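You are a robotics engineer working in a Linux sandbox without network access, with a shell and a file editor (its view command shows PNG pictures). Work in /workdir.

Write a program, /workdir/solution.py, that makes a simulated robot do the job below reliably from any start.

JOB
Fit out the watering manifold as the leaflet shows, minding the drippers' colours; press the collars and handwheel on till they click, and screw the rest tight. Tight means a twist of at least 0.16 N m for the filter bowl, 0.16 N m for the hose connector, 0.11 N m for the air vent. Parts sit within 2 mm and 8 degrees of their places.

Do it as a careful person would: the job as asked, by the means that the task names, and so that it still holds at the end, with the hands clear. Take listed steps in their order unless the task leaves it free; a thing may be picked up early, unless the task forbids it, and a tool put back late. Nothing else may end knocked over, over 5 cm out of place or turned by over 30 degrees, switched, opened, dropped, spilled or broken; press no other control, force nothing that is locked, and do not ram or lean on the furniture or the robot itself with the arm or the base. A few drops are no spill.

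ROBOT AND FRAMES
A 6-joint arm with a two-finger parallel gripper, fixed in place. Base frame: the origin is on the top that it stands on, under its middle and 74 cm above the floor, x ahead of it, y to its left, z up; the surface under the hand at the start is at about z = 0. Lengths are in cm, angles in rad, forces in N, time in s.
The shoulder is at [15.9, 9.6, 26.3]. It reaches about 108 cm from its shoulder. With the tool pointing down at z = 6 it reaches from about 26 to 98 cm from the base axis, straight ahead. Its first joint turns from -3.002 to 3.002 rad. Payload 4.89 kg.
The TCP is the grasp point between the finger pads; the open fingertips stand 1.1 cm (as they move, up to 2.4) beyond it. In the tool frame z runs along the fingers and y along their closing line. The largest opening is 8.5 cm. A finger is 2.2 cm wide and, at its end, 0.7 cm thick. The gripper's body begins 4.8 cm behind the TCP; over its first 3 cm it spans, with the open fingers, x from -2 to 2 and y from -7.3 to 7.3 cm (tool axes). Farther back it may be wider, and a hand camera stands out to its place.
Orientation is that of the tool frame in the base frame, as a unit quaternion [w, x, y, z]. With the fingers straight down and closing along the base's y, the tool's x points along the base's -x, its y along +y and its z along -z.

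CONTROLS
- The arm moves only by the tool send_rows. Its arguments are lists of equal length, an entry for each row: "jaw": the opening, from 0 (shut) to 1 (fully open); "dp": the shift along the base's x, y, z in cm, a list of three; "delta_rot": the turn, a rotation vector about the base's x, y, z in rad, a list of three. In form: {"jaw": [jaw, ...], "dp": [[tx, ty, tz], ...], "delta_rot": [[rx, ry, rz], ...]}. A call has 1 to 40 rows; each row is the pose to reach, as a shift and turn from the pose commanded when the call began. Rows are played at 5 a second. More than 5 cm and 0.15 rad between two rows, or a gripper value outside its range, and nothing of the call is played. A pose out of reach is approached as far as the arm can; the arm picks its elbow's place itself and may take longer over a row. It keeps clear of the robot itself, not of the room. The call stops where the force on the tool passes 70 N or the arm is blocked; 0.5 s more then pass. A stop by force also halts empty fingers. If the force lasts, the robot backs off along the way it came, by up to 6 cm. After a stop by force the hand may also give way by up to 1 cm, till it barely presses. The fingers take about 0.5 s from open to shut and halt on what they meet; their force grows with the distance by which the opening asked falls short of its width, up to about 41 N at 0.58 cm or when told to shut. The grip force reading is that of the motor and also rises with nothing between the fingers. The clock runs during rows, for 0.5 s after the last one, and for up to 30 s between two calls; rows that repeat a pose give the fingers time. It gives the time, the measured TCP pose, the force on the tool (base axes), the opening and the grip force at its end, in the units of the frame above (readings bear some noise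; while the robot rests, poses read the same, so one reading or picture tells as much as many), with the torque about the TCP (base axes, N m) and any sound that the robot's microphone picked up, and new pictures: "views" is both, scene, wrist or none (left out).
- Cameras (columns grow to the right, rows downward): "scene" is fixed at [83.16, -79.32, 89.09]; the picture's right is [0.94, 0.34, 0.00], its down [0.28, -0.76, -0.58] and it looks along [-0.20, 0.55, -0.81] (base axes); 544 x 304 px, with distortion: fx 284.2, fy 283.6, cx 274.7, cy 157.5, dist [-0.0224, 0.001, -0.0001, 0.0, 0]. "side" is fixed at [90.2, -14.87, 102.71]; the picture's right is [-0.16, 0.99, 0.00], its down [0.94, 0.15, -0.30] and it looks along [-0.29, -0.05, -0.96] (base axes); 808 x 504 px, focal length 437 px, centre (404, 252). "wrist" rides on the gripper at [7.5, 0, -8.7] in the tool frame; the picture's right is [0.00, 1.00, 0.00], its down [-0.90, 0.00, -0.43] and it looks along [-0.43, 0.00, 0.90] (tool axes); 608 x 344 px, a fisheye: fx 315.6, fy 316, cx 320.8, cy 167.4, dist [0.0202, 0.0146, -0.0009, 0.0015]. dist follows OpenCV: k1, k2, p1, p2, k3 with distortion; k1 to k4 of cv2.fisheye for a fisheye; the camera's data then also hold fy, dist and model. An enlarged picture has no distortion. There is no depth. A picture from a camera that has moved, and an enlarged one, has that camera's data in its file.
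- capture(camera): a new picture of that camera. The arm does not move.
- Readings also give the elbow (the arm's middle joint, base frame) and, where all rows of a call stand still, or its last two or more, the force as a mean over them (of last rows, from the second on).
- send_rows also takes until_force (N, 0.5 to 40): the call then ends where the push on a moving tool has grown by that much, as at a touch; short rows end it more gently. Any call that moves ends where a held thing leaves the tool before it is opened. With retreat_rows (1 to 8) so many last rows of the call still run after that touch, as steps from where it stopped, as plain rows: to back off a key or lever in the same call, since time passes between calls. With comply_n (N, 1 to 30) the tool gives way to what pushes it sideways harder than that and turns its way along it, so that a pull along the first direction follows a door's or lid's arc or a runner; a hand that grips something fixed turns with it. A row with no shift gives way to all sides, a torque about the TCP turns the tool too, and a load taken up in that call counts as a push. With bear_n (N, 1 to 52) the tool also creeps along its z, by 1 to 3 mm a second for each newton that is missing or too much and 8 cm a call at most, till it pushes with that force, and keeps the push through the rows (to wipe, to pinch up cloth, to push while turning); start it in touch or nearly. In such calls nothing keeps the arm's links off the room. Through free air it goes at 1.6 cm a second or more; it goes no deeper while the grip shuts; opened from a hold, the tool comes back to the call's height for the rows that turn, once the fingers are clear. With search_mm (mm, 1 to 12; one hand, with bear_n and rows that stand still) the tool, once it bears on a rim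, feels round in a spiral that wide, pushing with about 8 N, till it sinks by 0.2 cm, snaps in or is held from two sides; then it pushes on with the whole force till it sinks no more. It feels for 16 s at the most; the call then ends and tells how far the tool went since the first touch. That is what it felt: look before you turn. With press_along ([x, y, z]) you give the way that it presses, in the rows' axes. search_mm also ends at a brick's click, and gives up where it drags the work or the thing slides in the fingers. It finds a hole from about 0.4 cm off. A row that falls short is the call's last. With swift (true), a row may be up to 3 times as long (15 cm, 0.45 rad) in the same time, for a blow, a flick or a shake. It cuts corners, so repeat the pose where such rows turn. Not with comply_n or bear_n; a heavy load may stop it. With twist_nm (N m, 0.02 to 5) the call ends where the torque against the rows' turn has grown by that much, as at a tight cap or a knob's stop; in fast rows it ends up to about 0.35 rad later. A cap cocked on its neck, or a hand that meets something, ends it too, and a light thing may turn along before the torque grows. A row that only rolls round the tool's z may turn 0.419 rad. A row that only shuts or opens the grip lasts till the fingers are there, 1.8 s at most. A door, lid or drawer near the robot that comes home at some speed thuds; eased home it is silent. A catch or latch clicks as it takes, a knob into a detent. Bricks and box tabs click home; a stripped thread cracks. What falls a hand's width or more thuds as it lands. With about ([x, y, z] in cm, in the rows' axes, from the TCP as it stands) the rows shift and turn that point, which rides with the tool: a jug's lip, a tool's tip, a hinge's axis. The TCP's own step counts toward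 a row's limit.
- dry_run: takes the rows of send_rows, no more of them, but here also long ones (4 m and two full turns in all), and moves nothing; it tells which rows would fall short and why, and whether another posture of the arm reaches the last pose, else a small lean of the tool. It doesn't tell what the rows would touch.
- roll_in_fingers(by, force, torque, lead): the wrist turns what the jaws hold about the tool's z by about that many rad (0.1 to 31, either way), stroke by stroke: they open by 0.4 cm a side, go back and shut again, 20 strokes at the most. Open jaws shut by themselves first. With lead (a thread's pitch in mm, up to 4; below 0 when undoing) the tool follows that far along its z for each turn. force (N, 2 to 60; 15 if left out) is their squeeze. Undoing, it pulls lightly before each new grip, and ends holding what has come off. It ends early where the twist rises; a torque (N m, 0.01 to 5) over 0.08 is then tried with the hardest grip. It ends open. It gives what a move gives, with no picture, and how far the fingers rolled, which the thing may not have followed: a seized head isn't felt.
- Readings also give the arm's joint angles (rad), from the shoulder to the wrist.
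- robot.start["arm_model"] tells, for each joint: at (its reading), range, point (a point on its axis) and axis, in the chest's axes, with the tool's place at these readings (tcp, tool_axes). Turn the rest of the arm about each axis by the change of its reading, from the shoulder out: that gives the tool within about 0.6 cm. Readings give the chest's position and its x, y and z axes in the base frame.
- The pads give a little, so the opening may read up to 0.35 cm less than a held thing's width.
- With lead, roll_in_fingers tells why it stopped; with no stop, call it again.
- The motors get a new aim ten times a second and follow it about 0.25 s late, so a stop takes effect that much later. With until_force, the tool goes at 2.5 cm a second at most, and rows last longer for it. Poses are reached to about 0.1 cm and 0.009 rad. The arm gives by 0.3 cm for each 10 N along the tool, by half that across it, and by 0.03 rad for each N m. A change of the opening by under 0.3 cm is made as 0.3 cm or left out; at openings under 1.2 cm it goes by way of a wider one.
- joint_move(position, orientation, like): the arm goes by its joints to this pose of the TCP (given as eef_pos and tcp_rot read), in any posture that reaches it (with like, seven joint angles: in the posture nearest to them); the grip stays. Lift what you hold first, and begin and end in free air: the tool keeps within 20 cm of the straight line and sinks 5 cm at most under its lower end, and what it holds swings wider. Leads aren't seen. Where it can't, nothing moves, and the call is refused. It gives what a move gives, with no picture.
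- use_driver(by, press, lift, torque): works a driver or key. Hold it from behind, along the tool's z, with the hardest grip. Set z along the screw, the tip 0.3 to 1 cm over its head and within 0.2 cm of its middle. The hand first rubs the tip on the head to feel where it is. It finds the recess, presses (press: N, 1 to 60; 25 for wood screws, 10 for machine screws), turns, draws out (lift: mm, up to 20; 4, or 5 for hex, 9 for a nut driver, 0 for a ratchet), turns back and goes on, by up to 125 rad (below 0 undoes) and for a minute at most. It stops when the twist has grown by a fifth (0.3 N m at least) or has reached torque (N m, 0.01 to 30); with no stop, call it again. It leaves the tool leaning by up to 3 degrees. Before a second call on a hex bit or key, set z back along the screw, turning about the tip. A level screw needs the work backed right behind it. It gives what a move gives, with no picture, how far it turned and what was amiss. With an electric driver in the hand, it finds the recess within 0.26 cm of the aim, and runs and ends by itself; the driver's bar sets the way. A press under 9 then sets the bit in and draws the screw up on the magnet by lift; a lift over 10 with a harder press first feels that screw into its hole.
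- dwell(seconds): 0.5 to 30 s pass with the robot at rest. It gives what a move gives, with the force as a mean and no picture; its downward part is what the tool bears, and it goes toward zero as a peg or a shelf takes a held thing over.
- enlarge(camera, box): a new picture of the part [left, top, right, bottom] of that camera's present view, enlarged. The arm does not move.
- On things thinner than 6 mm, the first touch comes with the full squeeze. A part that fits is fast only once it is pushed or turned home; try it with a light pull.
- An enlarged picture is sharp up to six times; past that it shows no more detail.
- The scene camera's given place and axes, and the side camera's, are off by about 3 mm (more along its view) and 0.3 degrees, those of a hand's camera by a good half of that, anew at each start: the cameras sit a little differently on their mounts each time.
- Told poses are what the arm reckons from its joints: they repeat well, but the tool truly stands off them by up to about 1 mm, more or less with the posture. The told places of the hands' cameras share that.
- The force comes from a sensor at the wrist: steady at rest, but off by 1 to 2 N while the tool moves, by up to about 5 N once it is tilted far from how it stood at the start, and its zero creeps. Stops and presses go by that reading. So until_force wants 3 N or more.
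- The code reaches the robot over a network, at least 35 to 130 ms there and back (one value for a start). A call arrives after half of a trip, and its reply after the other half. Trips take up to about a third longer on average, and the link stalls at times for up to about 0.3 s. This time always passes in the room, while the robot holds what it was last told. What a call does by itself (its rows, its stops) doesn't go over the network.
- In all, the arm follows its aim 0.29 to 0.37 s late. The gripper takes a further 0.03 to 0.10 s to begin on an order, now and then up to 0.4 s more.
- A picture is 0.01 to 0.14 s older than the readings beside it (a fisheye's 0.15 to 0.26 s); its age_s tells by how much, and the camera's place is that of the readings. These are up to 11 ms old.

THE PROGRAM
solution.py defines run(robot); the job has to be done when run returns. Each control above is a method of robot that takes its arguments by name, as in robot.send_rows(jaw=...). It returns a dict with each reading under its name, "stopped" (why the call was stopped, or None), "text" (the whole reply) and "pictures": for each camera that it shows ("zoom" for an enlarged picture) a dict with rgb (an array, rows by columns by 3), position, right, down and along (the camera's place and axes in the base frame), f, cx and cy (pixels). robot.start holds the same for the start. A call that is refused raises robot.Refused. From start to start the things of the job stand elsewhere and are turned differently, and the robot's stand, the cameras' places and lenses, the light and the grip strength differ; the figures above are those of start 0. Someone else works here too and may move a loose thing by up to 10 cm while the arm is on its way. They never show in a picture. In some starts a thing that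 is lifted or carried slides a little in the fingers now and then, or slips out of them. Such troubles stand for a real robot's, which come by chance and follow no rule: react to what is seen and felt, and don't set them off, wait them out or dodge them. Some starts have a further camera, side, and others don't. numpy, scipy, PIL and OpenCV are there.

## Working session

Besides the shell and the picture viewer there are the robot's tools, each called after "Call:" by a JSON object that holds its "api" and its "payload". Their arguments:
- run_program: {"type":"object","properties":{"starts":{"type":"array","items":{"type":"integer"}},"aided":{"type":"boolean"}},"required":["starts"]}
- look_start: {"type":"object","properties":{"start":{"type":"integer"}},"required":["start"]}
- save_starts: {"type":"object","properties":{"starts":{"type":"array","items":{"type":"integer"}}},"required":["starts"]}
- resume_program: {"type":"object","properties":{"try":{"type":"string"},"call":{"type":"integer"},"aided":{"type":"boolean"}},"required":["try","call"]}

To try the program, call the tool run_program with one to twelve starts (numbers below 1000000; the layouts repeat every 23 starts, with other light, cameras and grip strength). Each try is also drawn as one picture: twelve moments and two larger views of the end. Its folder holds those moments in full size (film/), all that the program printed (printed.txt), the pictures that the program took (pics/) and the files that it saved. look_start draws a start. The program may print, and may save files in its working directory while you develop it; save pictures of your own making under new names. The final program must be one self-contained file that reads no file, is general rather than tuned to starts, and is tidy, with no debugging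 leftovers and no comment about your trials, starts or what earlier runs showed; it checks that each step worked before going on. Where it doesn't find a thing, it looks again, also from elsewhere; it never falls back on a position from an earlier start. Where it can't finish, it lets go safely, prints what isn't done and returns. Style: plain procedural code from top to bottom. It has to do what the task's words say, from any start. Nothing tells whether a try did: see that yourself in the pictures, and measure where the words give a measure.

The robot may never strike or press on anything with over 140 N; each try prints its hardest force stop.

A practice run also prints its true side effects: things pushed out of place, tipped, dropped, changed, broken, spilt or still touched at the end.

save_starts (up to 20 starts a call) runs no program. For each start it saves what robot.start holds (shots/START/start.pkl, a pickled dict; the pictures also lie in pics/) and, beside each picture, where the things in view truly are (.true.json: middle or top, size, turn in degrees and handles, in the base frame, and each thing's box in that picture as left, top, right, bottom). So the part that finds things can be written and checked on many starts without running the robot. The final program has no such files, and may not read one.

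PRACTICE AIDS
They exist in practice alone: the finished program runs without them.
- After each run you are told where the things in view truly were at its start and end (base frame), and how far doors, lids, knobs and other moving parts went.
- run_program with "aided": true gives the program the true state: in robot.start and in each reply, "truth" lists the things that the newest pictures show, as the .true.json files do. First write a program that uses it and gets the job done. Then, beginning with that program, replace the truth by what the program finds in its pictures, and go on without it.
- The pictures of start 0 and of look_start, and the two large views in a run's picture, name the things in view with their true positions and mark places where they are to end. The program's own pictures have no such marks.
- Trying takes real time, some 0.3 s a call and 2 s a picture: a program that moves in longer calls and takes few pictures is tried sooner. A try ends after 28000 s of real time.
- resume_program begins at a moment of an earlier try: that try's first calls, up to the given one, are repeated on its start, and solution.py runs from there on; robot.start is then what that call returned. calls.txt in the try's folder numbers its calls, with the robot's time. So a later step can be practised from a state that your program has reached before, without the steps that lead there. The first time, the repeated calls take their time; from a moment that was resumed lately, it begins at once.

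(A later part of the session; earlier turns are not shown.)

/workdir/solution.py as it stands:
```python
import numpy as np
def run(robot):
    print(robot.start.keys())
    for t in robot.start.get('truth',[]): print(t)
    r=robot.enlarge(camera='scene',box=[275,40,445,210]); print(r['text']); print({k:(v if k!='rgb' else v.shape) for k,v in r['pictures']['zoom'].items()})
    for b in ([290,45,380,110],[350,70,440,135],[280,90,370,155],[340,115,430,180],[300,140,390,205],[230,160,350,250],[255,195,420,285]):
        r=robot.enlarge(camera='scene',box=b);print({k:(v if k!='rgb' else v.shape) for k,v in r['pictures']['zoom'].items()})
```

Call:
{"api": "run_program", "payload": {"starts": [4], "aided": true}}

```text
start 4: the program ran to its end; ended at 1 s after 8 calls; force stops 0; side effects: none; picture: runs/004_start4/film.png
truly, at the start (base frame, cm): watering manifold middle [70.7, -32.3, 3.4], turned -39.0 degrees; blue dripper middle [51.9, -0.4, 2.7], turned -32.0 degrees; yellow dripper middle [48.3, 1.9, 2.7], turned -32.0 degrees; red dripper middle [44.8, 4.1, 2.7], turned -32.0 degrees; red dripper middle [47.1, 7.8, 2.7], turned -32.0 degrees; blue dripper middle [54.2, 3.3, 2.7], turned -32.0 degrees; yellow dripper middle [50.7, 5.6, 2.7], turned -32.0 degrees; filter seal middle [80.5, -50.9, 0.4], turned -64.0 degrees; filter screen middle [93.3, -34.7, 2.5], turned -41.0 degrees; locking collar middle [36.4, -14.5, 0.8], turned -53.0 degrees; locking collar middle [42.2, -21.7, 0.8], turned -38.0 degrees; locking collar middle [47.2, -25.9, 0.8], turned -65.0 degrees; locking collar middle [39.4, -6.1, 0.8], turned -80.0 degrees; locking collar middle [51.1, -12.0, 0.8], turned -56.0 degrees; locking collar middle [46.0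, -15.4, 0.8], turned -11.0 degrees; filter bowl middle [98.0, -40.8, 3.9], turned -79.0 degrees
truly, at the end (base frame, cm): watering manifold middle [70.7, -32.3, 3.4], turned -39.0 degrees; blue dripper middle [51.9, -0.4, 2.7], turned -32.0 degrees; yellow dripper middle [48.3, 1.9, 2.7], turned -32.0 degrees; red dripper middle [44.8, 4.1, 2.7], turned -32.0 degrees; red dripper middle [47.1, 7.8, 2.7], turned -32.0 degrees; blue dripper middle [54.2, 3.3, 2.7], turned -32.0 degrees; yellow dripper middle [50.7, 5.6, 2.7], turned -32.0 degrees; filter seal middle [80.5, -50.9, 0.4], turned -64.0 degrees; filter screen middle [93.3, -34.7, 2.5], turned -41.0 degrees; locking collar middle [36.4, -14.5, 0.8], turned -53.0 degrees; locking collar middle [42.2, -21.7, 0.8], turned -38.0 degrees; locking collar middle [47.2, -25.9, 0.8], turned -65.0 degrees; locking collar middle [39.4, -6.1, 0.8], turned -80.0 degrees; locking collar middle [51.1, -12.0, 0.8], turned -56.0 degrees; locking collar middle [46.0, -15.4, 0.8], turned -11.0 degrees; filter bowl middle [98.0, -40.8, 3.9], turned -79.0 degrees
1.6]}
{'name': 'locking collar', 'centre': [51.1, -12.0, 0.8], 'size': [2.8, 2.7, 1.6], 'yaw': -56.0, 'tilt': 0, 'foot_top_z': [0.0, 1.6]}
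{'name': 'locking collar', 'centre': [46.0, -15.4, 0.8], 'size': [2.8, 2.7, 1.6], 'yaw': -11.0, 'tilt': 0, 'foot_top_z': [0.0, 1.6]}
{'name': 'filter bowl', 'centre': [98.0, -40.8, 3.9], 'size': [5.2, 5.2, 7.8], 'yaw': -79.0, 'tilt': 0, 'foot_top_z': [0.0, 7.8]}
1.79 times; it has an f, cx and cy of its own
{'position': array([  83.63, -102.3 ,   66.55]), 'right': array([0.9717, 0.236 , 0.    ]), 'down': array([ 0.1368, -0.5631, -0.815 ]), 'along': array([-0.1924,  0.7919, -0.5795]), 'f': 652.2, 'cx': 117.8, 'cy': 212.4, 'age_s': 0.078, 'rgb': (307, 544, 3)}
{'position': array([  83.63, -102.3 ,   66.55]), 'right': array([0.9717, 0.236 , 0.    ]), 'down': array([ 0.1368, -0.5631, -0.815 ]), 'along': array([-0.1924,  0.7919, -0.5795]), 'f': 1706.2, 'cx': -11.9, 'cy': 530.3, 'age_s': 0.102, 'rgb': (307, 544, 3)}
{'position': array([  83.63, -102.3 ,   66.55]), 'right': array([0.9717, 0.236 , 0.    ]), 'down': array([ 0.1368, -0.5631, -0.815 ]), 'along': array([-0.1924,  0.7919, -0.5795]), 'f': 1706.2, 'cx': -294.4, 'cy': 413.0, 'age_s': 0.079, 'rgb': (307, 544, 3)}
{'position': array([  83.63, -102.3 ,   66.55]), 'right': array([0.9717, 0.236 , 0.    ]), 'down': array([ 0.1368, -0.5631, -0.815 ]), 'along': array([-0.1924,  0.7919, -0.5795]), 'f': 1712.7, 'cx': 34.5, 'cy': 318.9, 'age_s': 0.08, 'rgb': (307, 544, 3)}
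{'position': array([  83.63, -102.3 ,   66.55]), 'right': array([0.9717, 0.236 , 0.    ]), 'down': array([ 0.1368, -0.5631, -0.815 ]), 'along': array([-0.1924,  0.7919, -0.5795]), 'f': 1708.3, 'cx': -247.6, 'cy': 200.6, 'age_s': 0.08, 'rgb': (307, 544, 3)}
{'position': array([  83.63, -102.3 ,   66.55]), 'right': array([0.9717, 0.236 , 0.    ]), 'down': array([ 0.1368, -0.5631, -0.815 ]), 'along': array([-0.1924,  0.7919, -0.5795]), 'f': 1712.7, 'cx': -59.9, 'cy': 82.7, 'age_s': 0.081, 'rgb': (307, 544, 3)}
{'position': array([  83.63, -102.3 ,   66.55]), 'right': array([0.9717, 0.236 , 0.    ]), 'down': array([ 0.1368, -0.5631, -0.815 ]), 'along': array([-0.1924,  0.7919, -0.5795]), 'f': 1237.1, 'cx': 219.7, 'cy': -8.6, 'age_s': 0.081, 'rgb': (307, 544, 3)}
{'position': array([  83.63, -102.3 ,   66.55]), 'right': array([0.9717, 0.236 , 0.    ]), 'down': array([ 0.1368, -0.5631, -0.815 ]), 'along': array([-0.1924,  0.7919, -0.5795]), 'f': 1192.7, 'cx': 64.6, 'cy': -118.7, 'age_s': 0.072, 'rgb': (307, 544, 3)}
```

```bash
cd /workdir; ls runs/004_start4 runs/004_start4/pics; cat runs/004_start4/calls.txt; cat > mont.py <<'E'
import sys,cv2,numpy as np
out=sys.argv[1];cols=int(sys.argv[2]);sc=float(sys.argv[3]);fs=sys.argv[4:]
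ims=[cv2.imread(f) for f in fs]
h=max(i.shape[0] for i in ims);w=max(i.shape[1] for i in ims)
L=[]
for f,i in zip(fs,ims):
    c=np.zeros((h,w,3),np.uint8);c[:i.shape[0],:i.shape[1]]=i
    c=cv2.resize(c,None,fx=sc,fy=sc,interpolation=cv2.INTER_CUBIC if sc>1 else cv2.INTER_AREA)
    cv2.putText(c,f.split('/')[-1][:-4],(3,14),0,0.45,(0,255,255),1);L.append(c)
while len(L)%cols:L.append(L[0]*0)
cv2.imwrite(out,np.vstack([np.hstack(L[i:i+cols]) for i in range(0,len(L),cols)]))
E
python3 mont.py pics/m.png 2 1.5 runs/004_start4/pics/*zoom.png
```

```text
runs/004_start4:
calls.txt
film
film.png
pics
printed.txt
solution.py

runs/004_start4/pics:
000_scene.json
000_scene.png
000_side.json
000_side.png
000_wrist.json
000_wrist.png
001_zoom.json
001_zoom.png
002_zoom.json
002_zoom.png
003_zoom.json
003_zoom.png
004_zoom.json
004_zoom.png
005_zoom.json
005_zoom.png
006_zoom.json
006_zoom.png
007_zoom.json
007_zoom.png
008_zoom.json
008_zoom.png
1 0.1 s enlarge
2 0.2 s enlarge
3 0.3 s enlarge
4 0.4 s enlarge
5 0.5 s enlarge
6 0.6 s enlarge
7 0.7 s enlarge
8 0.8 s enlarge
```

View /workdir/pics/m.png

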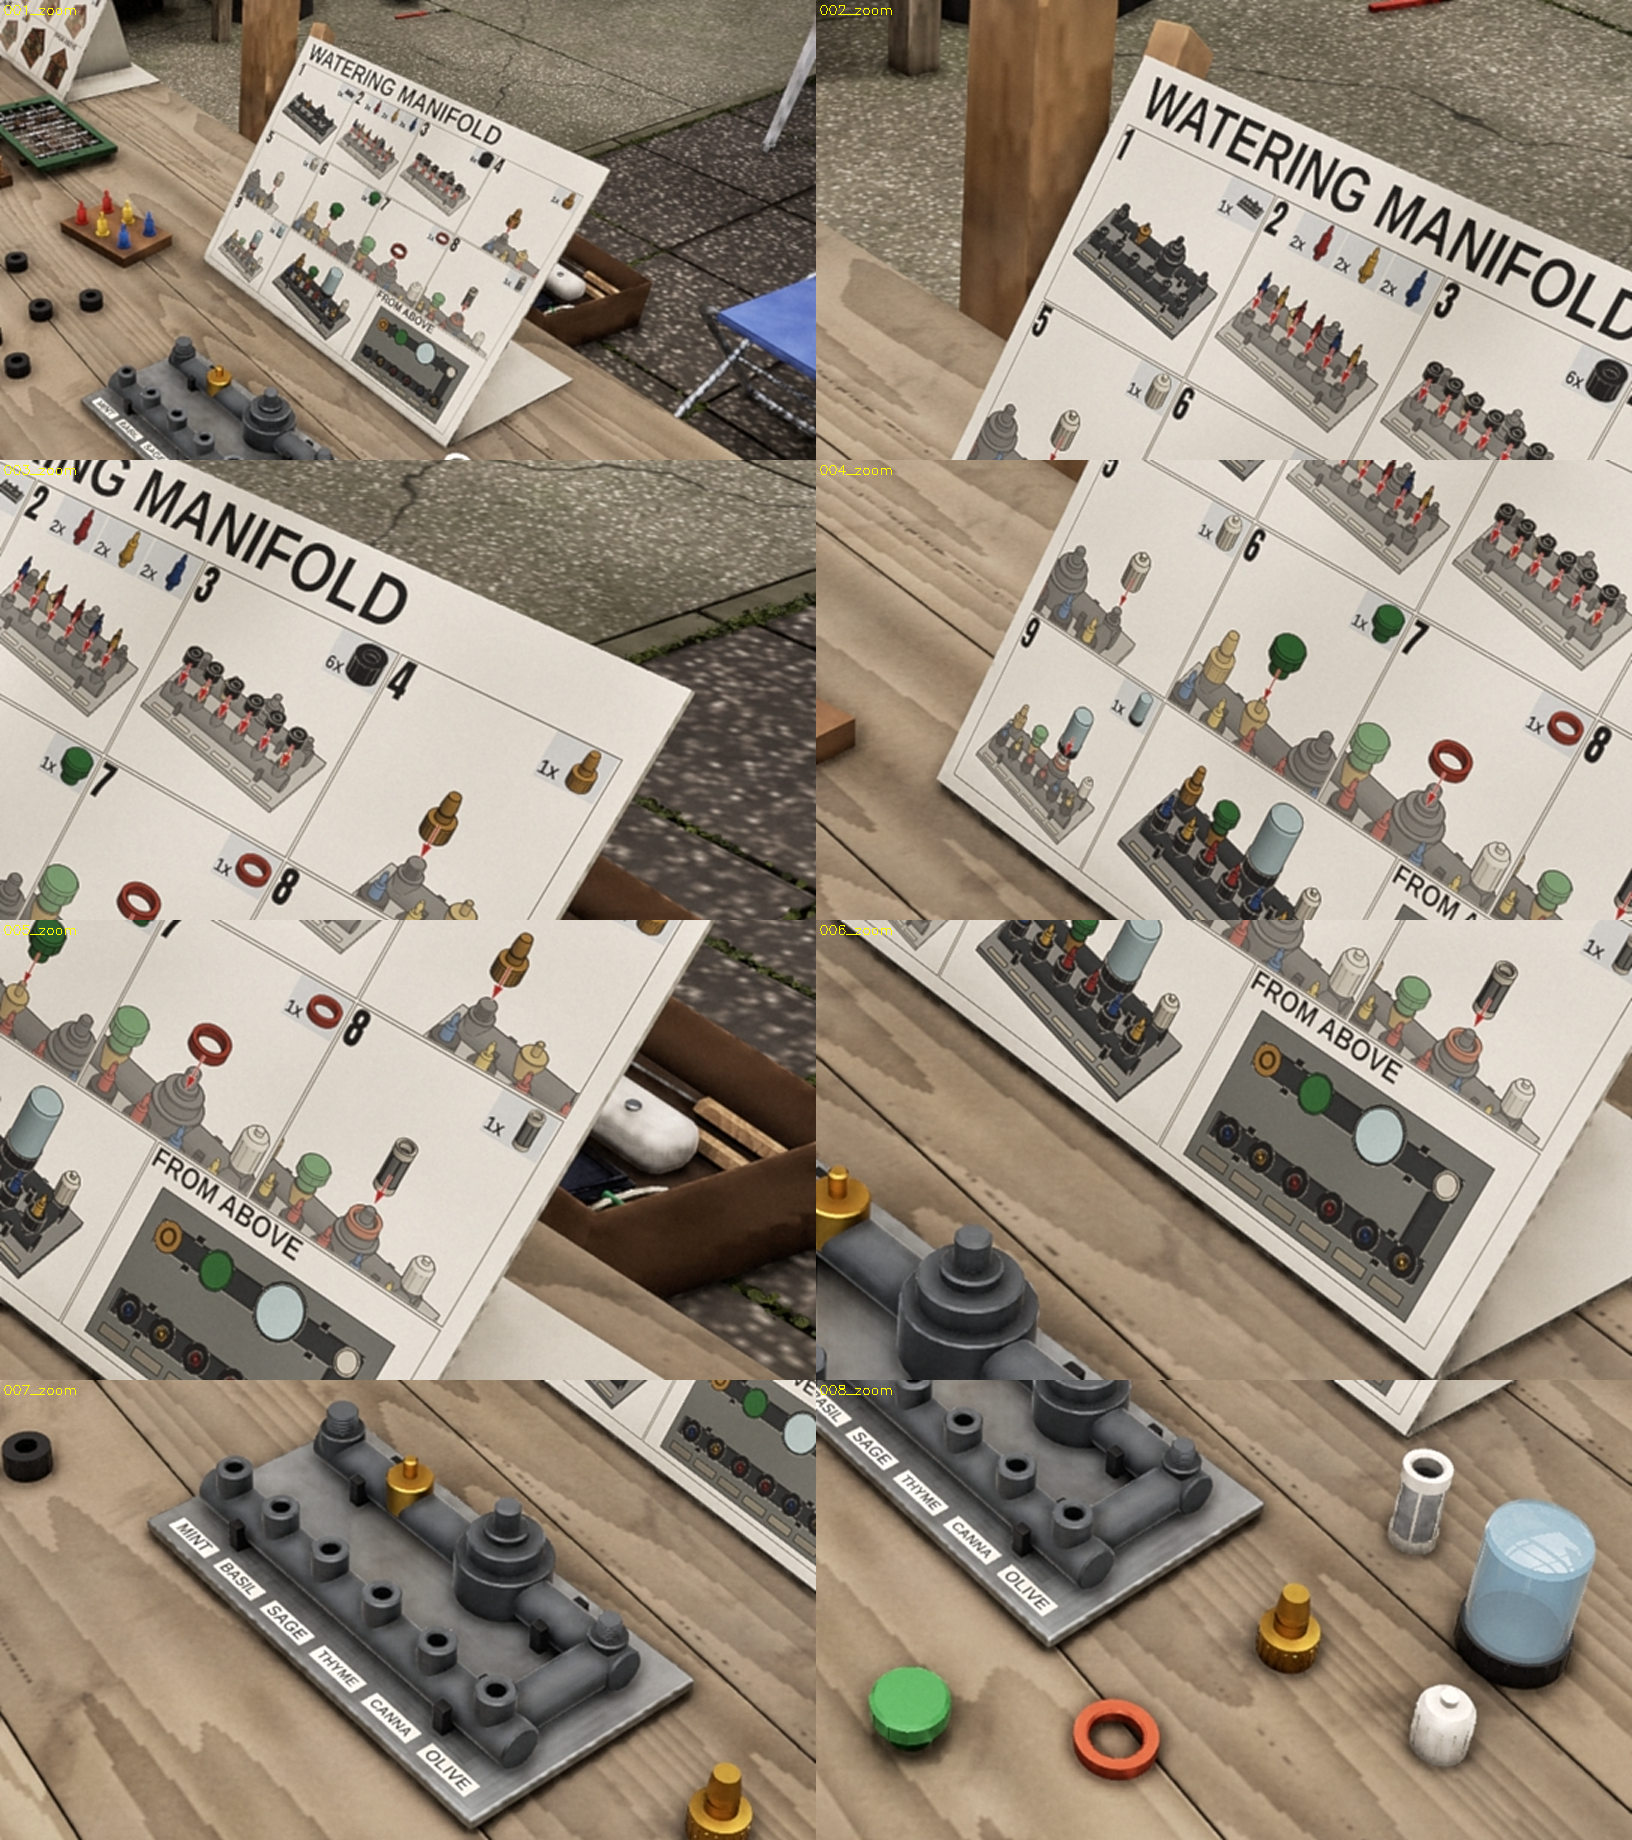

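```bash
cd /workdir; cat > k0.py <<'E'
import pickle,json,numpy as np,glob
from scipy.spatial.transform import Rotation as Ro
np.set_printoptions(precision=2,suppress=True,linewidth=200)
for s in range(23):
    d=pickle.load(open(f'shots/{s}/start.pkl','rb'));m=d['arm_model']
    P=np.array(m['point']);A=np.array(m['axis']);q=np.array(m['at'])
    pts=np.vstack([P,m['tcp']]);ax=np.vstack([A,m['tool_axes']])
    for j in range(6,-1,-1):
        if j==2: continue
        R=Ro.from_rotvec(-q[j]*A[j]/np.linalg.norm(A[j])).as_matrix()
        pts[j+1:]=(pts[j+1:]-P[j])@R.T+P[j]; ax[j+1:]=ax[j+1:]@R.T
    if s<2: print(pts,'\n',ax)
    th={}
    for f in glob.glob(f'shots/{s}/pics/*.true.json'):
        for t in json.load(open(f))['things']:
            th[(t['name'],tuple(t['centre']))]=t
    def rr(k): return sorted(round(float(np.hypot(c[0]-P[0][0],c[1]-P[0][1])),0) for (n,c) in th if k in n)
    print(s,P[0],d['chest position'],pts[-1],'man',rr('manif'),'col',rr('collar'),'dr',rr('dripper')[::5],'seal',rr('seal'),'scr',rr('screen'),'bowl',rr('bowl'))
E
python3 k0.py
```

```text
[[ 6.    0.    0.  ]
 [ 6.   13.8   0.  ]
 [ 6.   13.8   0.  ]
 [ 6.    0.7  42.5 ]
 [ 6.    0.7  81.71]
 [ 6.   13.4  81.71]
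 [16.   23.41 81.7 ]
 [16.   37.61 81.7 ]] 
 [[ 0.  0.  1.]
 [-0.  1.  0.]
 [ 0.  0.  0.]
 [-0.  1.  0.]
 [ 0. -1. -0.]
 [-1. -0. -0.]
 [-0.  1.  0.]
 [-1. -0. -0.]
 [-0. -0.  1.]
 [-0.  1.  0.]]
0 [6. 0. 0.] [0.01, 0.0, 26.3] [16.   37.61 81.7 ] man [72.0] col [28.0, 34.0, 35.0, 41.0, 45.0, 51.0] dr [41.0, 49.0] seal [76.0] scr [83.0] bowl [100.0]
[[ 6.    0.    0.  ]
 [ 6.   13.81  0.  ]
 [ 6.   13.81  0.  ]
 [ 6.    0.7  42.51]
 [ 6.    0.7  81.7 ]
 [ 6.   13.4  81.7 ]
 [16.   23.41 81.7 ]
 [16.   37.61 81.7 ]] 
 [[ 0.  0.  1.]
 [ 0.  1.  0.]
 [ 0.  0.  0.]
 [ 0.  1.  0.]
 [-0. -1. -0.]
 [-1.  0. -0.]
 [-0.  1.  0.]
 [-1. -0. -0.]
 [-0. -0.  1.]
 [-0.  1.  0.]]
1 [6. 0. 0.] [-0.01, 0.0, 26.3] [16.   37.61 81.7 ] man [26.0] col [21.0, 22.0, 28.0, 28.0, 33.0, 38.0] dr [38.0, 47.0] seal [43.0] scr [50.0] bowl [59.0]
2 [6. 0. 0.] [0.01, 0.03, 26.3] [16.   37.61 81.71] man [72.0] col [29.0, 35.0, 40.0, 43.0, 50.0, 50.0] dr [58.0, 66.0] seal [89.0] scr [83.0] bowl [99.0]
3 [6. 0. 0.] [-0.01, -0.01, 26.3] [16.   37.61 81.72] man [69.0] col [27.0, 32.0, 39.0, 43.0, 48.0, 48.0] dr [40.0, 47.0] seal [87.0] scr [89.0] bowl [99.0]
4 [6. 0. 0.] [0.0, -0.03, 26.31] [15.99 37.6  81.7 ] man [72.0] col [34.0, 34.0, 42.0, 43.0, 47.0, 49.0] dr [39.0, 48.0] seal [90.0] scr [94.0] bowl [101.0]
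5 [6. 0. 0.] [0.0, 0.01, 26.31] [15.99 37.61 81.7 ] man [69.0] col [28.0, 30.0, 35.0, 40.0, 42.0, 48.0] dr [47.0, 54.0] seal [93.0] scr [96.0] bowl [104.0]
6 [6. 0. 0.] [0.01, -0.0, 26.31] [15.99 37.6  81.71] man [69.0] col [30.0, 33.0, 38.0, 40.0, 43.0, 49.0] dr [43.0, 51.0] seal [91.0] scr [97.0] bowl [103.0]
7 [6. 0. 0.] [-0.01, 0.02, 26.31] [15.99 37.61 81.7 ] man [70.0] col [32.0, 35.0, 38.0, 42.0, 47.0, 55.0] dr [39.0, 47.0] seal [92.0] scr [97.0] bowl [100.0]
8 [6. 0. 0.] [-0.0, -0.0, 26.28] [16.  37.6 81.7] man [29.0] col [17.0, 21.0, 25.0, 28.0, 35.0, 38.0] dr [36.0, 44.0] seal [41.0] scr [53.0] bowl [58.0]
9 [6. 0. 0.] [-0.01, 0.01, 26.29] [15.99 37.6  81.71] man [69.0] col [31.0, 32.0, 35.0, 41.0, 47.0, 54.0] dr [40.0, 47.0] seal [85.0] scr [87.0] bowl [102.0]
10 [6. 0. 0.] [-0.02, -0.01, 26.3] [15.99 37.6  81.7 ] man [29.0] col [22.0, 23.0, 24.0, 29.0, 32.0, 48.0] dr [36.0, 45.0] seal [37.0] scr [49.0] bowl [62.0]
11 [6. 0. 0.] [-0.01, 0.01, 26.3] [16.   37.61 81.7 ] man [34.0] col [18.0, 21.0, 27.0, 32.0, 33.0, 39.0] dr [35.0, 43.0] seal [30.0] scr [53.0] bowl [61.0]
12 [6. 0. 0.] [0.02, -0.01, 26.3] [15.99 37.6  81.71] man [31.0] col [16.0, 20.0, 25.0, 27.0, 34.0, 36.0] dr [32.0, 38.0] seal [33.0] scr [53.0] bowl [57.0]
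13 [6. 0. 0.] [-0.01, -0.01, 26.3] [16.01 37.6  81.7 ] man [68.0] col [30.0, 32.0, 39.0, 42.0, 48.0, 48.0] dr [43.0, 52.0] seal [93.0] scr [96.0] bowl [99.0]
14 [6. 0. 0.] [-0.0, -0.01, 26.3] [16.  37.6 81.7] man [70.0] col [25.0, 32.0, 38.0, 46.0, 47.0, 48.0] dr [41.0, 49.0] seal [93.0] scr [90.0] bowl [101.0]
15 [6. 0. 0.] [0.0, -0.02, 26.31] [16.   37.6  81.71] man [26.0] col [26.0, 26.0, 27.0, 31.0, 45.0, 49.0] dr [45.0, 54.0] seal [17.0] scr [40.0] bowl [45.0]
16 [6. 0. 0.] [-0.0, -0.01, 26.29] [16.02 37.61 81.69] man [71.0] col [30.0, 31.0, 37.0, 43.0, 47.0, 55.0] dr [44.0, 51.0] seal [78.0] scr [96.0] bowl [104.0]
17 [6. 0. 0.] [0.01, -0.01, 26.31] [15.97 37.61 81.71] man [69.0] col [30.0, 32.0, 34.0, 42.0, 47.0, 50.0] dr [46.0, 52.0] seal [87.0] scr [98.0] bowl [100.0]
18 [6. 0. 0.] [-0.01, 0.01, 26.3] [16.   37.6  81.71] man [31.0] col [21.0, 26.0, 27.0, 32.0, 37.0, 39.0] dr [46.0, 53.0] seal [34.0] scr [49.0] bowl [58.0]
19 [6. 0. 0.] [-0.0, -0.01, 26.31] [16.   37.61 81.7 ] man [29.0] col [19.0, 24.0, 26.0, 29.0, 42.0, 46.0] dr [34.0, 42.0] seal [37.0] scr [47.0] bowl [55.0]
20 [6. 0. 0.] [-0.01, -0.0, 26.3] [16.01 37.6  81.7 ] man [73.0] col [27.0, 28.0, 42.0, 46.0, 50.0, 51.0] dr [51.0, 60.0] seal [77.0] scr [97.0] bowl [103.0]
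21 [6. 0. 0.] [-0.01, 0.02, 26.29] [16.01 37.61 81.7 ] man [29.0] col [19.0, 23.0, 34.0, 37.0, 40.0, 41.0] dr [46.0, 56.0] seal [26.0] scr [47.0] bowl [57.0]
22 [6. 0. 0.] [-0.02, 0.01, 26.31] [15.99 37.61 81.7 ] man [31.0] col [20.0, 20.0, 25.0, 30.0, 34.0, 39.0] dr [38.0, 43.0] seal [28.0] scr [48.0] bowl [57.0]
```

View /workdir/pics/ov_side0.png

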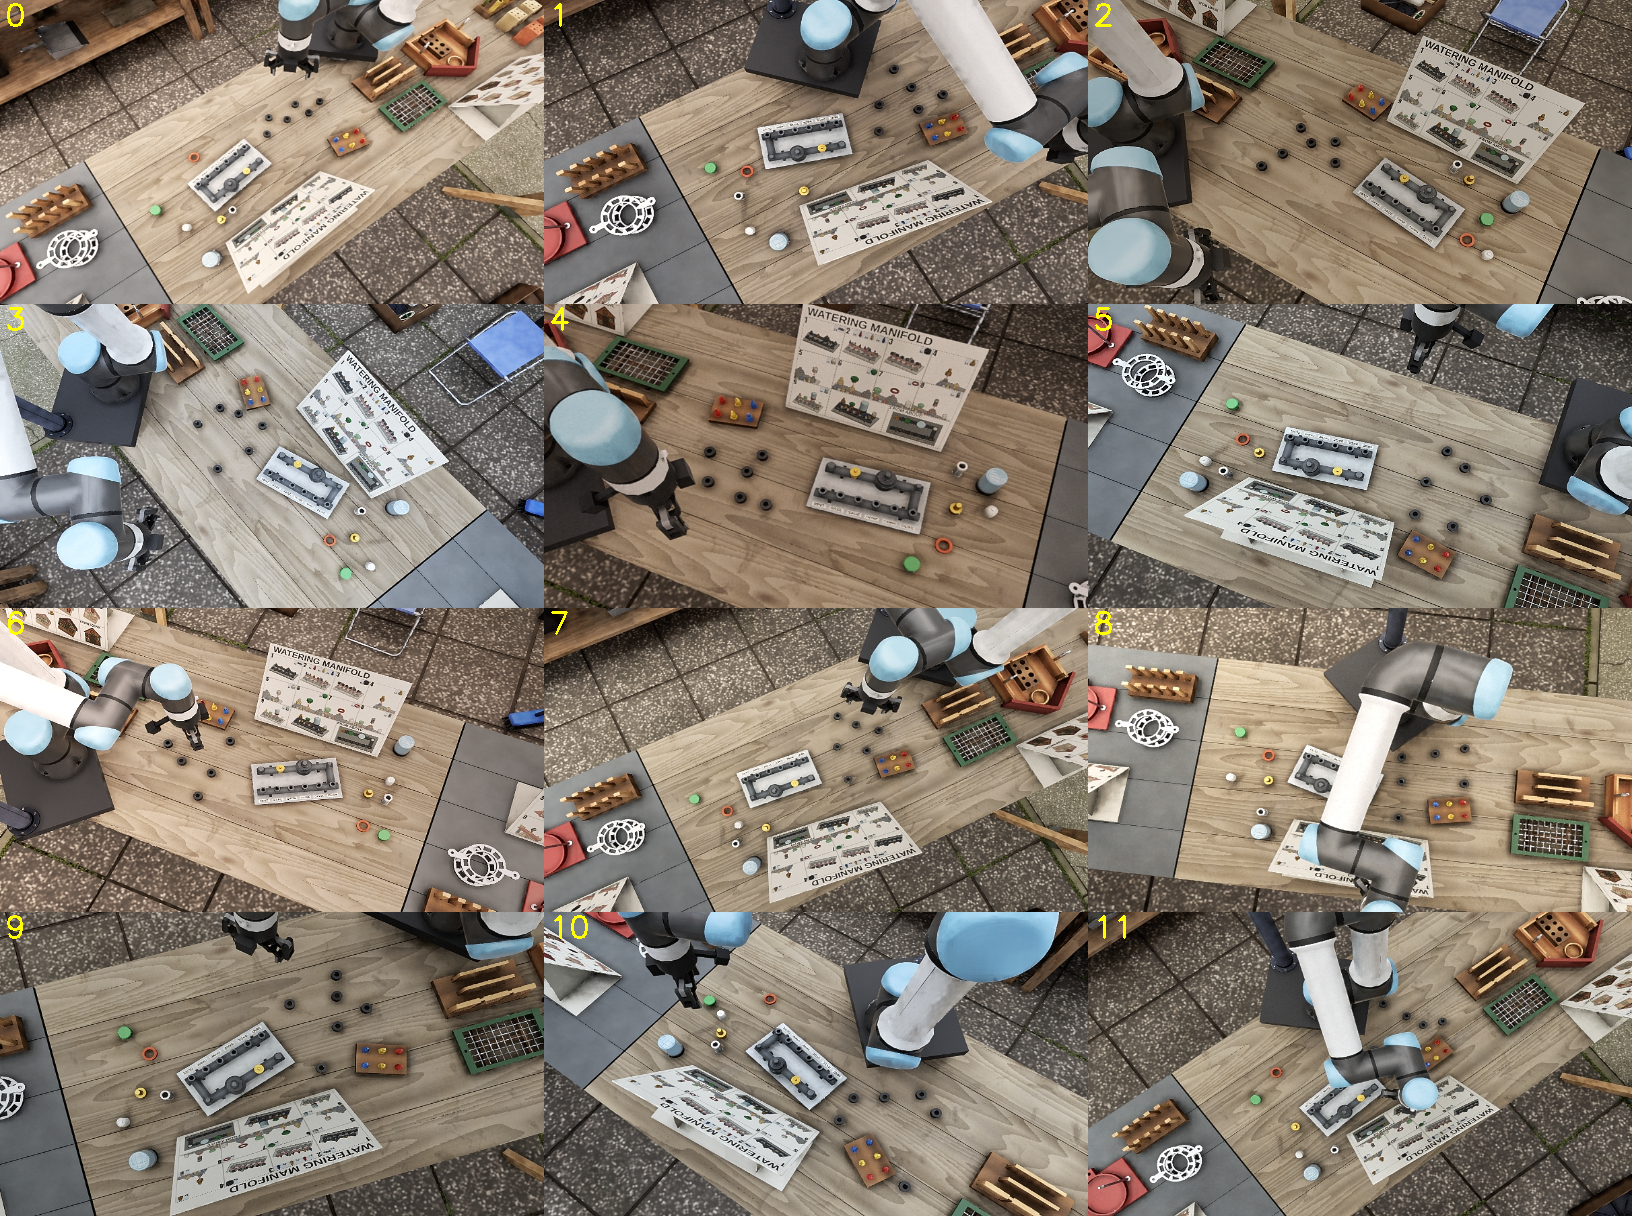

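```bash
cd /workdir; cat > cam.py <<'E'
import numpy as np,cv2,json,pickle,glob
def load(png):
    d=json.load(open(png[:-4]+'.json'))
    for k in('position','right','down','along','dist'):
        if k in d:d[k]=np.array(d[k],float)
    d['rgb']=cv2.imread(png)[:,:,::-1].copy();return d
def project(c,P):
    P=np.asarray(P,float);q=(P-c['position'])@np.array([c['right'],c['down'],c['along']]).T
    z=np.maximum(q[...,2],1e-3);x=q[...,0]/z;y=q[...,1]/z
    m=c.get('model')
    if m=='fisheye':
        k=c['dist'];r=np.hypot(x,y)+1e-12;t=np.arctan(r);t2=t*t
        s=t*(1+t2*(k[0]+t2*(k[1]+t2*(k[2]+t2*k[3]))))/r;x=x*s;y=y*s
    elif 'dist' in c:
        k=c['dist'];r2=x*x+y*y;s=1+r2*(k[0]+r2*(k[1]+r2*k[4]))
        x,y=x*s+2*k[2]*x*y+k[3]*(r2+2*x*x),y*s+k[2]*(r2+2*y*y)+2*k[3]*x*y
    return np.stack([c['f']*x+c['cx'],c.get('fy',c['f'])*y+c['cy']],-1)
def ray(c,uv):
    uv=np.asarray(uv,float).reshape(-1,1,2);K=np.array([[c['f'],0,c['cx']],[0,c.get('fy',c['f']),c['cy']],[0,0,1]])
    if c.get('model')=='fisheye': n=cv2.fisheye.undistortPoints(uv,K,np.array(c['dist'],float))
    else: n=cv2.undistortPoints(uv,K,np.array(c.get('dist',[0,0,0,0,0]),float))
    n=n.reshape(-1,2);d=n[:,:1]*c['right']+n[:,1:]*c['down']+c['along']
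    return d/np.linalg.norm(d,axis=1)[:,None]
def onz(c,uv,z):
    d=ray(c,uv);return c['position']+d*((z-c['position'][2])/d[:,2])[:,None]
def tri(obs):
    A=np.zeros((3,3));b=np.zeros(3)
    for c,uv in obs:
        d=ray(c,uv)[0];M=np.eye(3)-np.outer(d,d);A+=M;b+=M@c['position']
    p=np.linalg.solve(A,b);return p,[np.round(project(c,p)-uv,1) for c,uv in obs]
def things(s):
    th={}
    for f in glob.glob(f'/workdir/shots/{s}/pics/*.true.json'):
        for t in json.load(open(f))['things']: th[(t['name'],tuple(t['centre']))]=t
    return list(th.values())
def start(s): return pickle.load(open(f'/workdir/shots/{s}/start.pkl','rb'))
E
python3 - <<'E'
import sys;sys.path.insert(0,'/workdir')
from cam import *
for s in (1,8,10,11,12,15,18,19,21,22):
    print(s,[ (t['name'][-6:],t['centre'][:2]) for t in things(s) if np.hypot(t['centre'][0]-6,t['centre'][1])<27])
ims=[]
for s,c in((12,'scene'),(12,'side'),(15,'scene'),(15,'side'),(22,'scene'),(22,'side')):
    p=start(s)['pictures'][c];u=project(p,[6,0,10]).astype(int)
    im=cv2.warpAffine(p['rgb'][:,:,::-1],np.array([[2.,0,272-2*u[0]],[0,2,220-2*u[1]]]),(544,440),flags=cv2.INTER_CUBIC);print(s,c,u)
    ims.append(im)
cv2.imwrite('/workdir/pics/m.png',np.vstack([np.hstack(ims[0::2]),np.hstack(ims[1::2])]))
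E
```

```text
1 [('nifold', [31.9, 1.1]), ('collar', [-0.6, 21.5]), ('collar', [13.4, 20.1])]
8 [('collar', [3.7, 21.0]), ('collar', [13.0, 15.5]), ('collar', [18.4, 22.2])]
10 [('collar', [0.9, 22.0]), ('collar', [19.5, 20.0]), ('collar', [11.1, 21.2])]
11 [('collar', [0.7, 17.7]), ('collar', [4.5, 26.5]), ('collar', [19.1, 16.8])]
12 [('collar', [2.0, 26.2]), ('collar', [8.3, 19.6]), ('collar', [16.8, 23.0]), ('collar', [10.9, 15.4])]
15 [('nifold', [32.2, -2.1]), ('r seal', [18.1, -11.5]), ('collar', [22.0, 19.9]), ('collar', [17.0, 23.6])]
18 [('collar', [-5.8, 23.8]), ('collar', [11.8, 19.9]), ('collar', [3.2, 26.3])]
19 [('collar', [13.8, 25.1]), ('collar', [-3.0, 16.9]), ('collar', [3.9, 23.7])]
21 [('r seal', [29.7, -9.8]), ('collar', [-2.6, 17.3]), ('collar', [1.6, 22.3])]
22 [('collar', [4.3, 19.9]), ('collar', [10.9, 19.6]), ('collar', [7.2, 24.7])]
12 scene [269 102]
12 side [169 246]
15 scene [276 106]
15 side [568 245]
22 scene [322 117]
22 side [272 234]
```

View /workdir/pics/m.png

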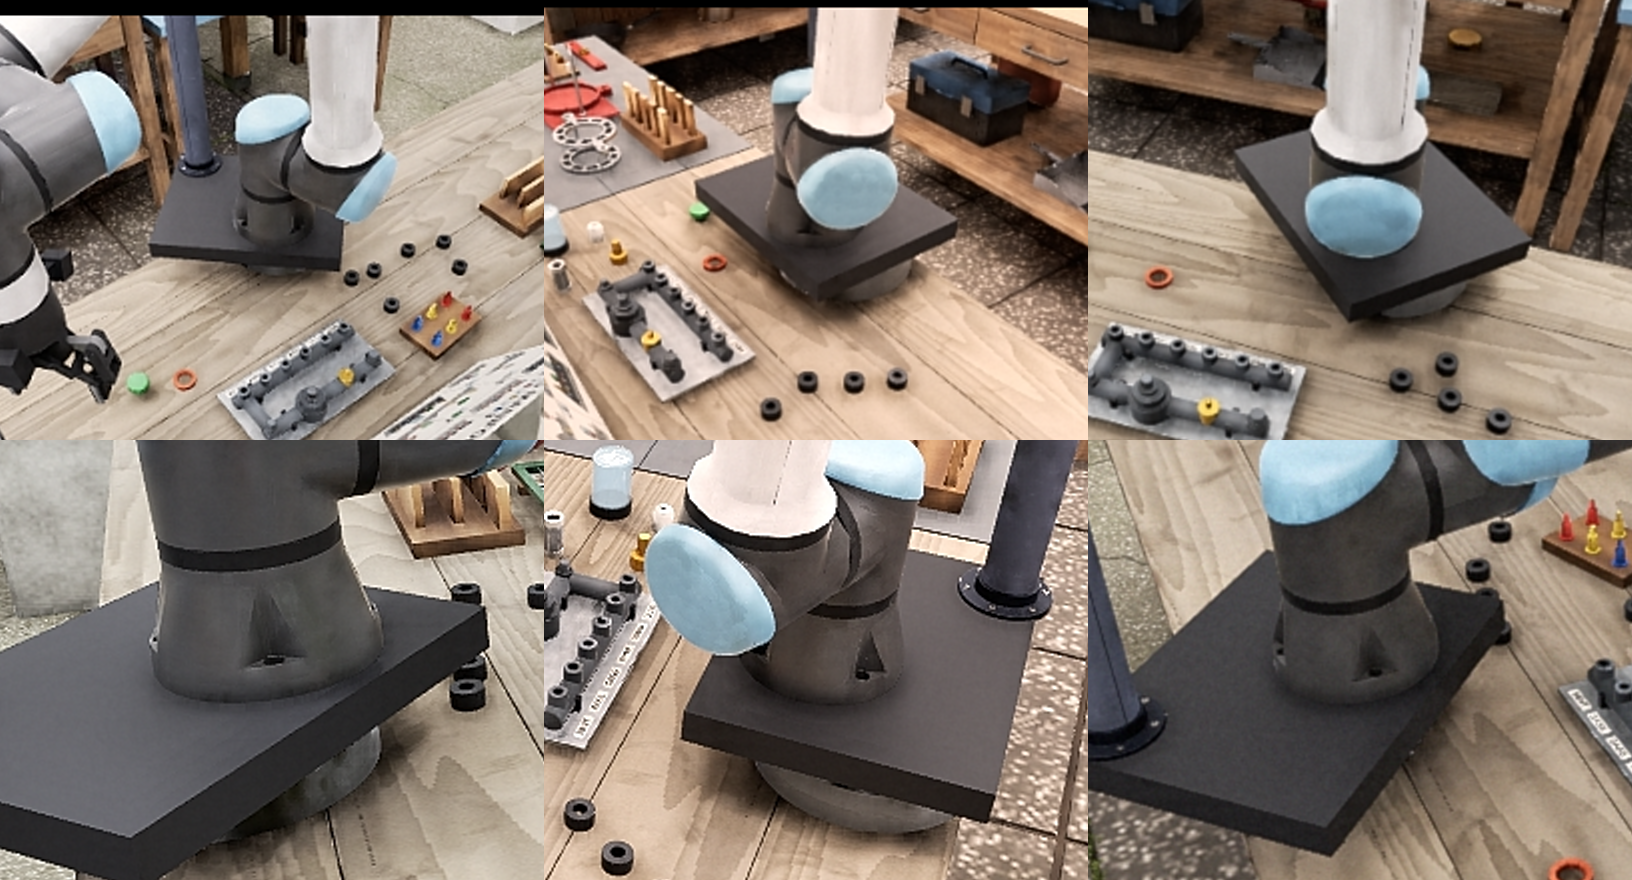

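```bash
cd /workdir; python3 - <<'E'
from cam import *
U={(12,'scene'):(269,102,0,0),(15,'scene'):(276,106,544,0),(22,'scene'):(322,117,1088,0),(12,'side'):(169,246,0,440),(15,'side'):(568,245,544,440),(22,'side'):(272,234,1088,440)}
def o(s,c,X,Y):
    u=U[(s,c)];return (start(s)['pictures'][c],np.array([(X-u[2]-272)/2+u[0],(Y-u[3]-220)/2+u[1]]))
print('front-left top',tri([o(12,'scene',343,258),o(15,'scene',818,281),o(22,'scene',1350,305),o(15,'side',682,712),o(12,'side',486,607),o(22,'side',1503,598)]))
print('front-left bot',tri([o(12,'scene',341,270),o(15,'scene',818,298),o(22,'scene',1351,321),o(15,'side',682,740)]))
print('front-right top',tri([o(12,'scene',150,243),o(15,'scene',695,180),o(22,'scene',1235,153),o(12,'side',132,836),o(22,'side',1330,826)]))
print('back-left top',tri([o(15,'scene',957,222),o(22,'scene',1528,243),o(15,'side',994,795),o(22,'side',1270,549)]))
print('post',tri([o(12,'scene',200,166),o(15,'side',1005,592),o(22,'side',1115,722)]))
E
```

```text
front-left top (array([14.99842873, 13.1621674 , 10.69329545]), [array([-0.9,  0.6]), array([ 1.1, -0. ]), array([ 0.7, -1.1]), array([-0.2,  0.6]), array([ 0.1, -1.5]), array([1.7, 0.9])])
front-left bot (array([14.89006469, 13.1988874 ,  7.66515793]), [array([-0.4,  0.3]), array([1.5, 0. ]), array([-0.3, -0.6]), array([-1.2, -0.2])])
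front-right top (array([ 14.95685822, -21.00545875,  10.33016159]), [array([-0.3,  1. ]), array([ 0.9, -0.2]), array([ 0.1, -0.9]), array([ 1.6, -0.3]), array([0. , 0.2])])
back-left top (array([-11.48796113,  13.00610388,  10.36491302]), [array([ 1.1, -1.6]), array([ 0.4, -1.5]), array([-2.6,  1.9]), array([1.1, 2.1])])
post (array([ -8.46313095, -16.67192377,  10.95259621]), [array([-0.4, -1.5]), array([-1.1,  1.5]), array([1.3, 1.1])])
```

```bash
cd /workdir; cat > lib0.py <<'E'
import numpy as np, cv2, pickle
from scipy.spatial.transform import Rotation as Ro
np.set_printoptions(precision=3,suppress=True,linewidth=200)
S={}
def rot(v): return Ro.from_rotvec(v).as_matrix()
def rvec(R): return Ro.from_matrix(R).as_rotvec()
def down(h,tilt=0.0):
    return rot([0,0,h])@rot([0,-tilt,0])@np.diag([-1.,1,-1])
def take(r):
    S['r']=r;S['p']=np.array(r['eef_pos'],float);w,x,y,z=r['tcp_rot'];S['R']=Ro.from_quat([x,y,z,w]).as_matrix();S['q']=np.array(r['joint angles']);return r
def init(robot):
    S['robot']=robot;take(robot.start);S['jaw']=1.0
def go(p,R=None,jaw=None,step=4.5,hold=0,**kw):
    robot=S['robot'];R=S['R'] if R is None else R
    if jaw is not None:S['jaw']=jaw
    d=np.array(p)-S['p'];v=rvec(R@S['R'].T)
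    n=int(max(1,np.ceil(np.linalg.norm(d)/step),np.ceil(np.linalg.norm(v)/0.14)))
    t=list(np.arange(1,n+1)/n)+[1.0]*hold
    return take(robot.send_rows(jaw=[S['jaw']]*len(t),dp=[(d*k).tolist() for k in t],delta_rot=[(v*k).tolist() for k in t],**kw))
def dry(poses):
    return S['robot'].dry_run(jaw=[S['jaw']]*len(poses),dp=[(np.array(p)-S['p']).tolist() for p,R in poses],delta_rot=[rvec(R@S['R'].T).tolist() for p,R in poses])
def quat(R):
    x,y,z,w=Ro.from_matrix(R).as_quat();return [w,x,y,z]
E
cat lib0.py > solution.py; cat >> solution.py <<'E'
def run(robot):
    init(robot)
    r=go([40,0,30],down(0));print(r['text'])
    for h in (0,1.57,-1.57):
        r=dry([([40,0,8],down(h))]+[([x,0,8],down(h)) for x in range(36,18,-1)]);print(h,{k:v for k,v in r.items() if k!='text'});print(r['text'])
    for t in (0,-0.3,-0.6):
      for h in (0,1.57):
        R=rot([t,0,0])@down(h)
        r=dry([([40,30,30],down(h)),([10.9,36,1.3],R)]+[([10.9,y,1.3],R) for y in range(34,12,-1)]);print(t,h,r['text'])
    for h in (0,):
        r=dry([([x,0,6],down(h)) for x in range(90,104,1)]);print(r['text'])
    r=go([35,0,30],down(0));print(r['text'])
    q=S['q'].copy();like=q.copy();like[4]-=np.pi;like[5]*=-1;like[6]+=np.pi*(1 if like[6]<0 else -1)
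    try:
        r=take(robot.joint_move(position=[35,0,30],orientation=quat(down(0)),like=like.tolist()));print(r['text'])
    except robot.Refused as e: print('refused',e)
    r=robot.capture(camera='scene');print(r['text'])
E
```

```text
(no output)
```

Call:
{"api": "run_program", "payload": {"starts": [12]}}

```text
start 12: the program ran to its end; ended at 6 s after 14 calls; force stops 0; side effects: none; picture: runs/005_start12/film.png
truly, at the start (base frame, cm): watering manifold middle [35.4, 9.2, 3.4], turned -46.0 degrees; blue dripper middle [22.2, 27.3, 2.7], turned -41.0 degrees; yellow dripper middle [19.0, 30.1, 2.7], turned -41.0 degrees; red dripper middle [15.8, 32.9, 2.7], turned -41.0 degrees; red dripper middle [18.7, 36.2, 2.7], turned -41.0 degrees; blue dripper middle [25.0, 30.6, 2.7], turned -41.0 degrees; yellow dripper middle [21.9, 33.4, 2.7], turned -41.0 degrees; filter seal middle [36.8, -11.5, 0.4], turned -69.0 degrees; filter screen middle [59.3, -3.8, 2.5], turned -73.0 degrees; locking collar middle [-1.2, 33.5, 0.8], turned -34.0 degrees; locking collar middle [2.0, 26.2, 0.8], turned -80.0 degrees; locking collar middle [8.3, 19.6, 0.8], turned -20.0 degrees; locking collar middle [5.5, 36.2, 0.8], turned -24.0 degrees; locking collar middle [16.8, 23.0, 0.8], turned -48.0 degrees; locking collar middle [10.9, 15.4, 0.8], turned -48.0 degrees; filter bowl middle [63.0, 3.9, 3.9], turned -60.0 degrees
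truly, at the end (base frame, cm): watering manifold middle [35.4, 9.2, 3.4], turned -46.0 degrees; blue dripper middle [22.2, 27.3, 2.7], turned -41.0 degrees; yellow dripper middle [19.0, 30.1, 2.7], turned -41.0 degrees; red dripper middle [15.8, 32.9, 2.7], turned -41.0 degrees; red dripper middle [18.7, 36.2, 2.7], turned -41.0 degrees; blue dripper middle [25.0, 30.6, 2.7], turned -41.0 degrees; yellow dripper middle [21.9, 33.4, 2.7], turned -41.0 degrees; filter seal middle [36.8, -11.5, 0.4], turned -69.0 degrees; filter screen middle [59.3, -3.8, 2.5], turned -73.0 degrees; locking collar middle [-1.2, 33.5, 0.8], turned -34.0 degrees; locking collar middle [2.0, 26.2, 0.8], turned -80.0 degrees; locking collar middle [8.3, 19.6, 0.8], turned -20.0 degrees; locking collar middle [5.5, 36.2, 0.8], turned -24.0 degrees; locking collar middle [16.8, 23.0, 0.8], turned -48.0 degrees; locking collar middle [10.9, 15.4, 0.8], turned -48.0 degrees; filter bowl middle [63.0, 3.9, 3.9], turned -60.0 degrees
, 8, 9, 10, 11, 12, 13, 14, 15, 16, 17, 18, 19 (row 6: the arm would meet the robot's body; short by 1.2 cm and 0.0 rad; no clear posture reaches the last pose from here)", 'pictures': {}}
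would fall short: row 6, 7, 8, 9, 10, 11, 12, 13, 14, 15, 16, 17, 18, 19 (row 6: the arm would meet the robot's body; short by 1.2 cm and 0.0 rad; no clear posture reaches the last pose from here)
0 0 would fall short: row 10, 11, 12, 13, 14, 15, 16, 17, 18, 19, 20, 21, 22, 23, 24 (row 10: the arm would meet the robot's body; short by 1.1 cm and 0.0 rad; no clear posture reaches the last pose from here)
0 1.57 would fall short: row 10, 11, 12, 13, 14, 15, 16, 17, 18, 19, 20, 21, 22, 23, 24 (row 10: the arm would meet the robot's body; short by 1.0 cm and 0.0 rad; no clear posture reaches the last pose from here)
-0.3 0 would fall short: row 17, 18, 19, 20, 21, 22, 23, 24 (row 17: the arm would meet the robot's body; short by 0.4 cm and 0.0 rad; no clear posture reaches the last pose from here)
-0.3 1.57 would fall short: row 18, 19, 20, 21, 22, 23, 24 (row 18: the arm would meet the robot's body; short by 1.1 cm and 0.0 rad; no clear posture reaches the last pose from here; it does with the tool turned by [-0.367, -0.349, 0.105] rad about the base axes)
-0.6 0 would fall short: row 21, 22, 23, 24 (row 21: the arm would meet the robot's body; short by 1.1 cm and 0.0 rad; no clear posture reaches the last pose from here)
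-0.6 1.57 every row is in reach
would fall short: row 10, 11, 12, 13, 14 (row 10: joint 3 at its end (1 is at the shoulder); short by 0.5 cm and 0.0 rad; no clear posture reaches the last pose from here; it does with the tool turned by [0.0, -0.524, 0.0] rad about the base axes)
time_s: 4.5
eef_pos: [34.98, -0.05, 29.92]
tcp_rot: [-0.001, 0.0, 1.0, 0.001]
wrist_force: [0.4, -0.3, -0.1]
moment: [0.04, 0.07, 0.0]
finger_gap: 8.51
gripper_force: 0.0
joint angles: [-0.482, -0.56, 0.0, 2.34, 1.778, 1.571, -0.483]
elbow: [-13.72, 11.09, 62.3]
joints allow a turn about the tool's z of: [3.491, -2.443]
chest position: [0.02, -0.01, 26.3]
chest axes: [[1.0, 0.0, 0.0], [0.0, 1.0, 0.0], [0.0, 0.0, 1.0]]
time_s: 5.4
eef_pos: [35.01, -0.04, 29.93]
tcp_rot: [-0.003, -0.001, 1.0, 0.0]
wrist_force: [0.5, 0.2, 0.5]
moment: [-0.02, 0.08, 0.01]
finger_gap: 8.51
gripper_force: 0.0
joint angles: [-0.48, -0.557, 0.0, 2.339, 1.777, 1.573, -0.48]
elbow: [-13.61, 11.0, 62.41]
chest position: [0.02, -0.01, 26.3]
chest axes: [[1.0, 0.0, 0.0], [0.0, 1.0, 0.0], [0.0, 0.0, 1.0]]
taken
```

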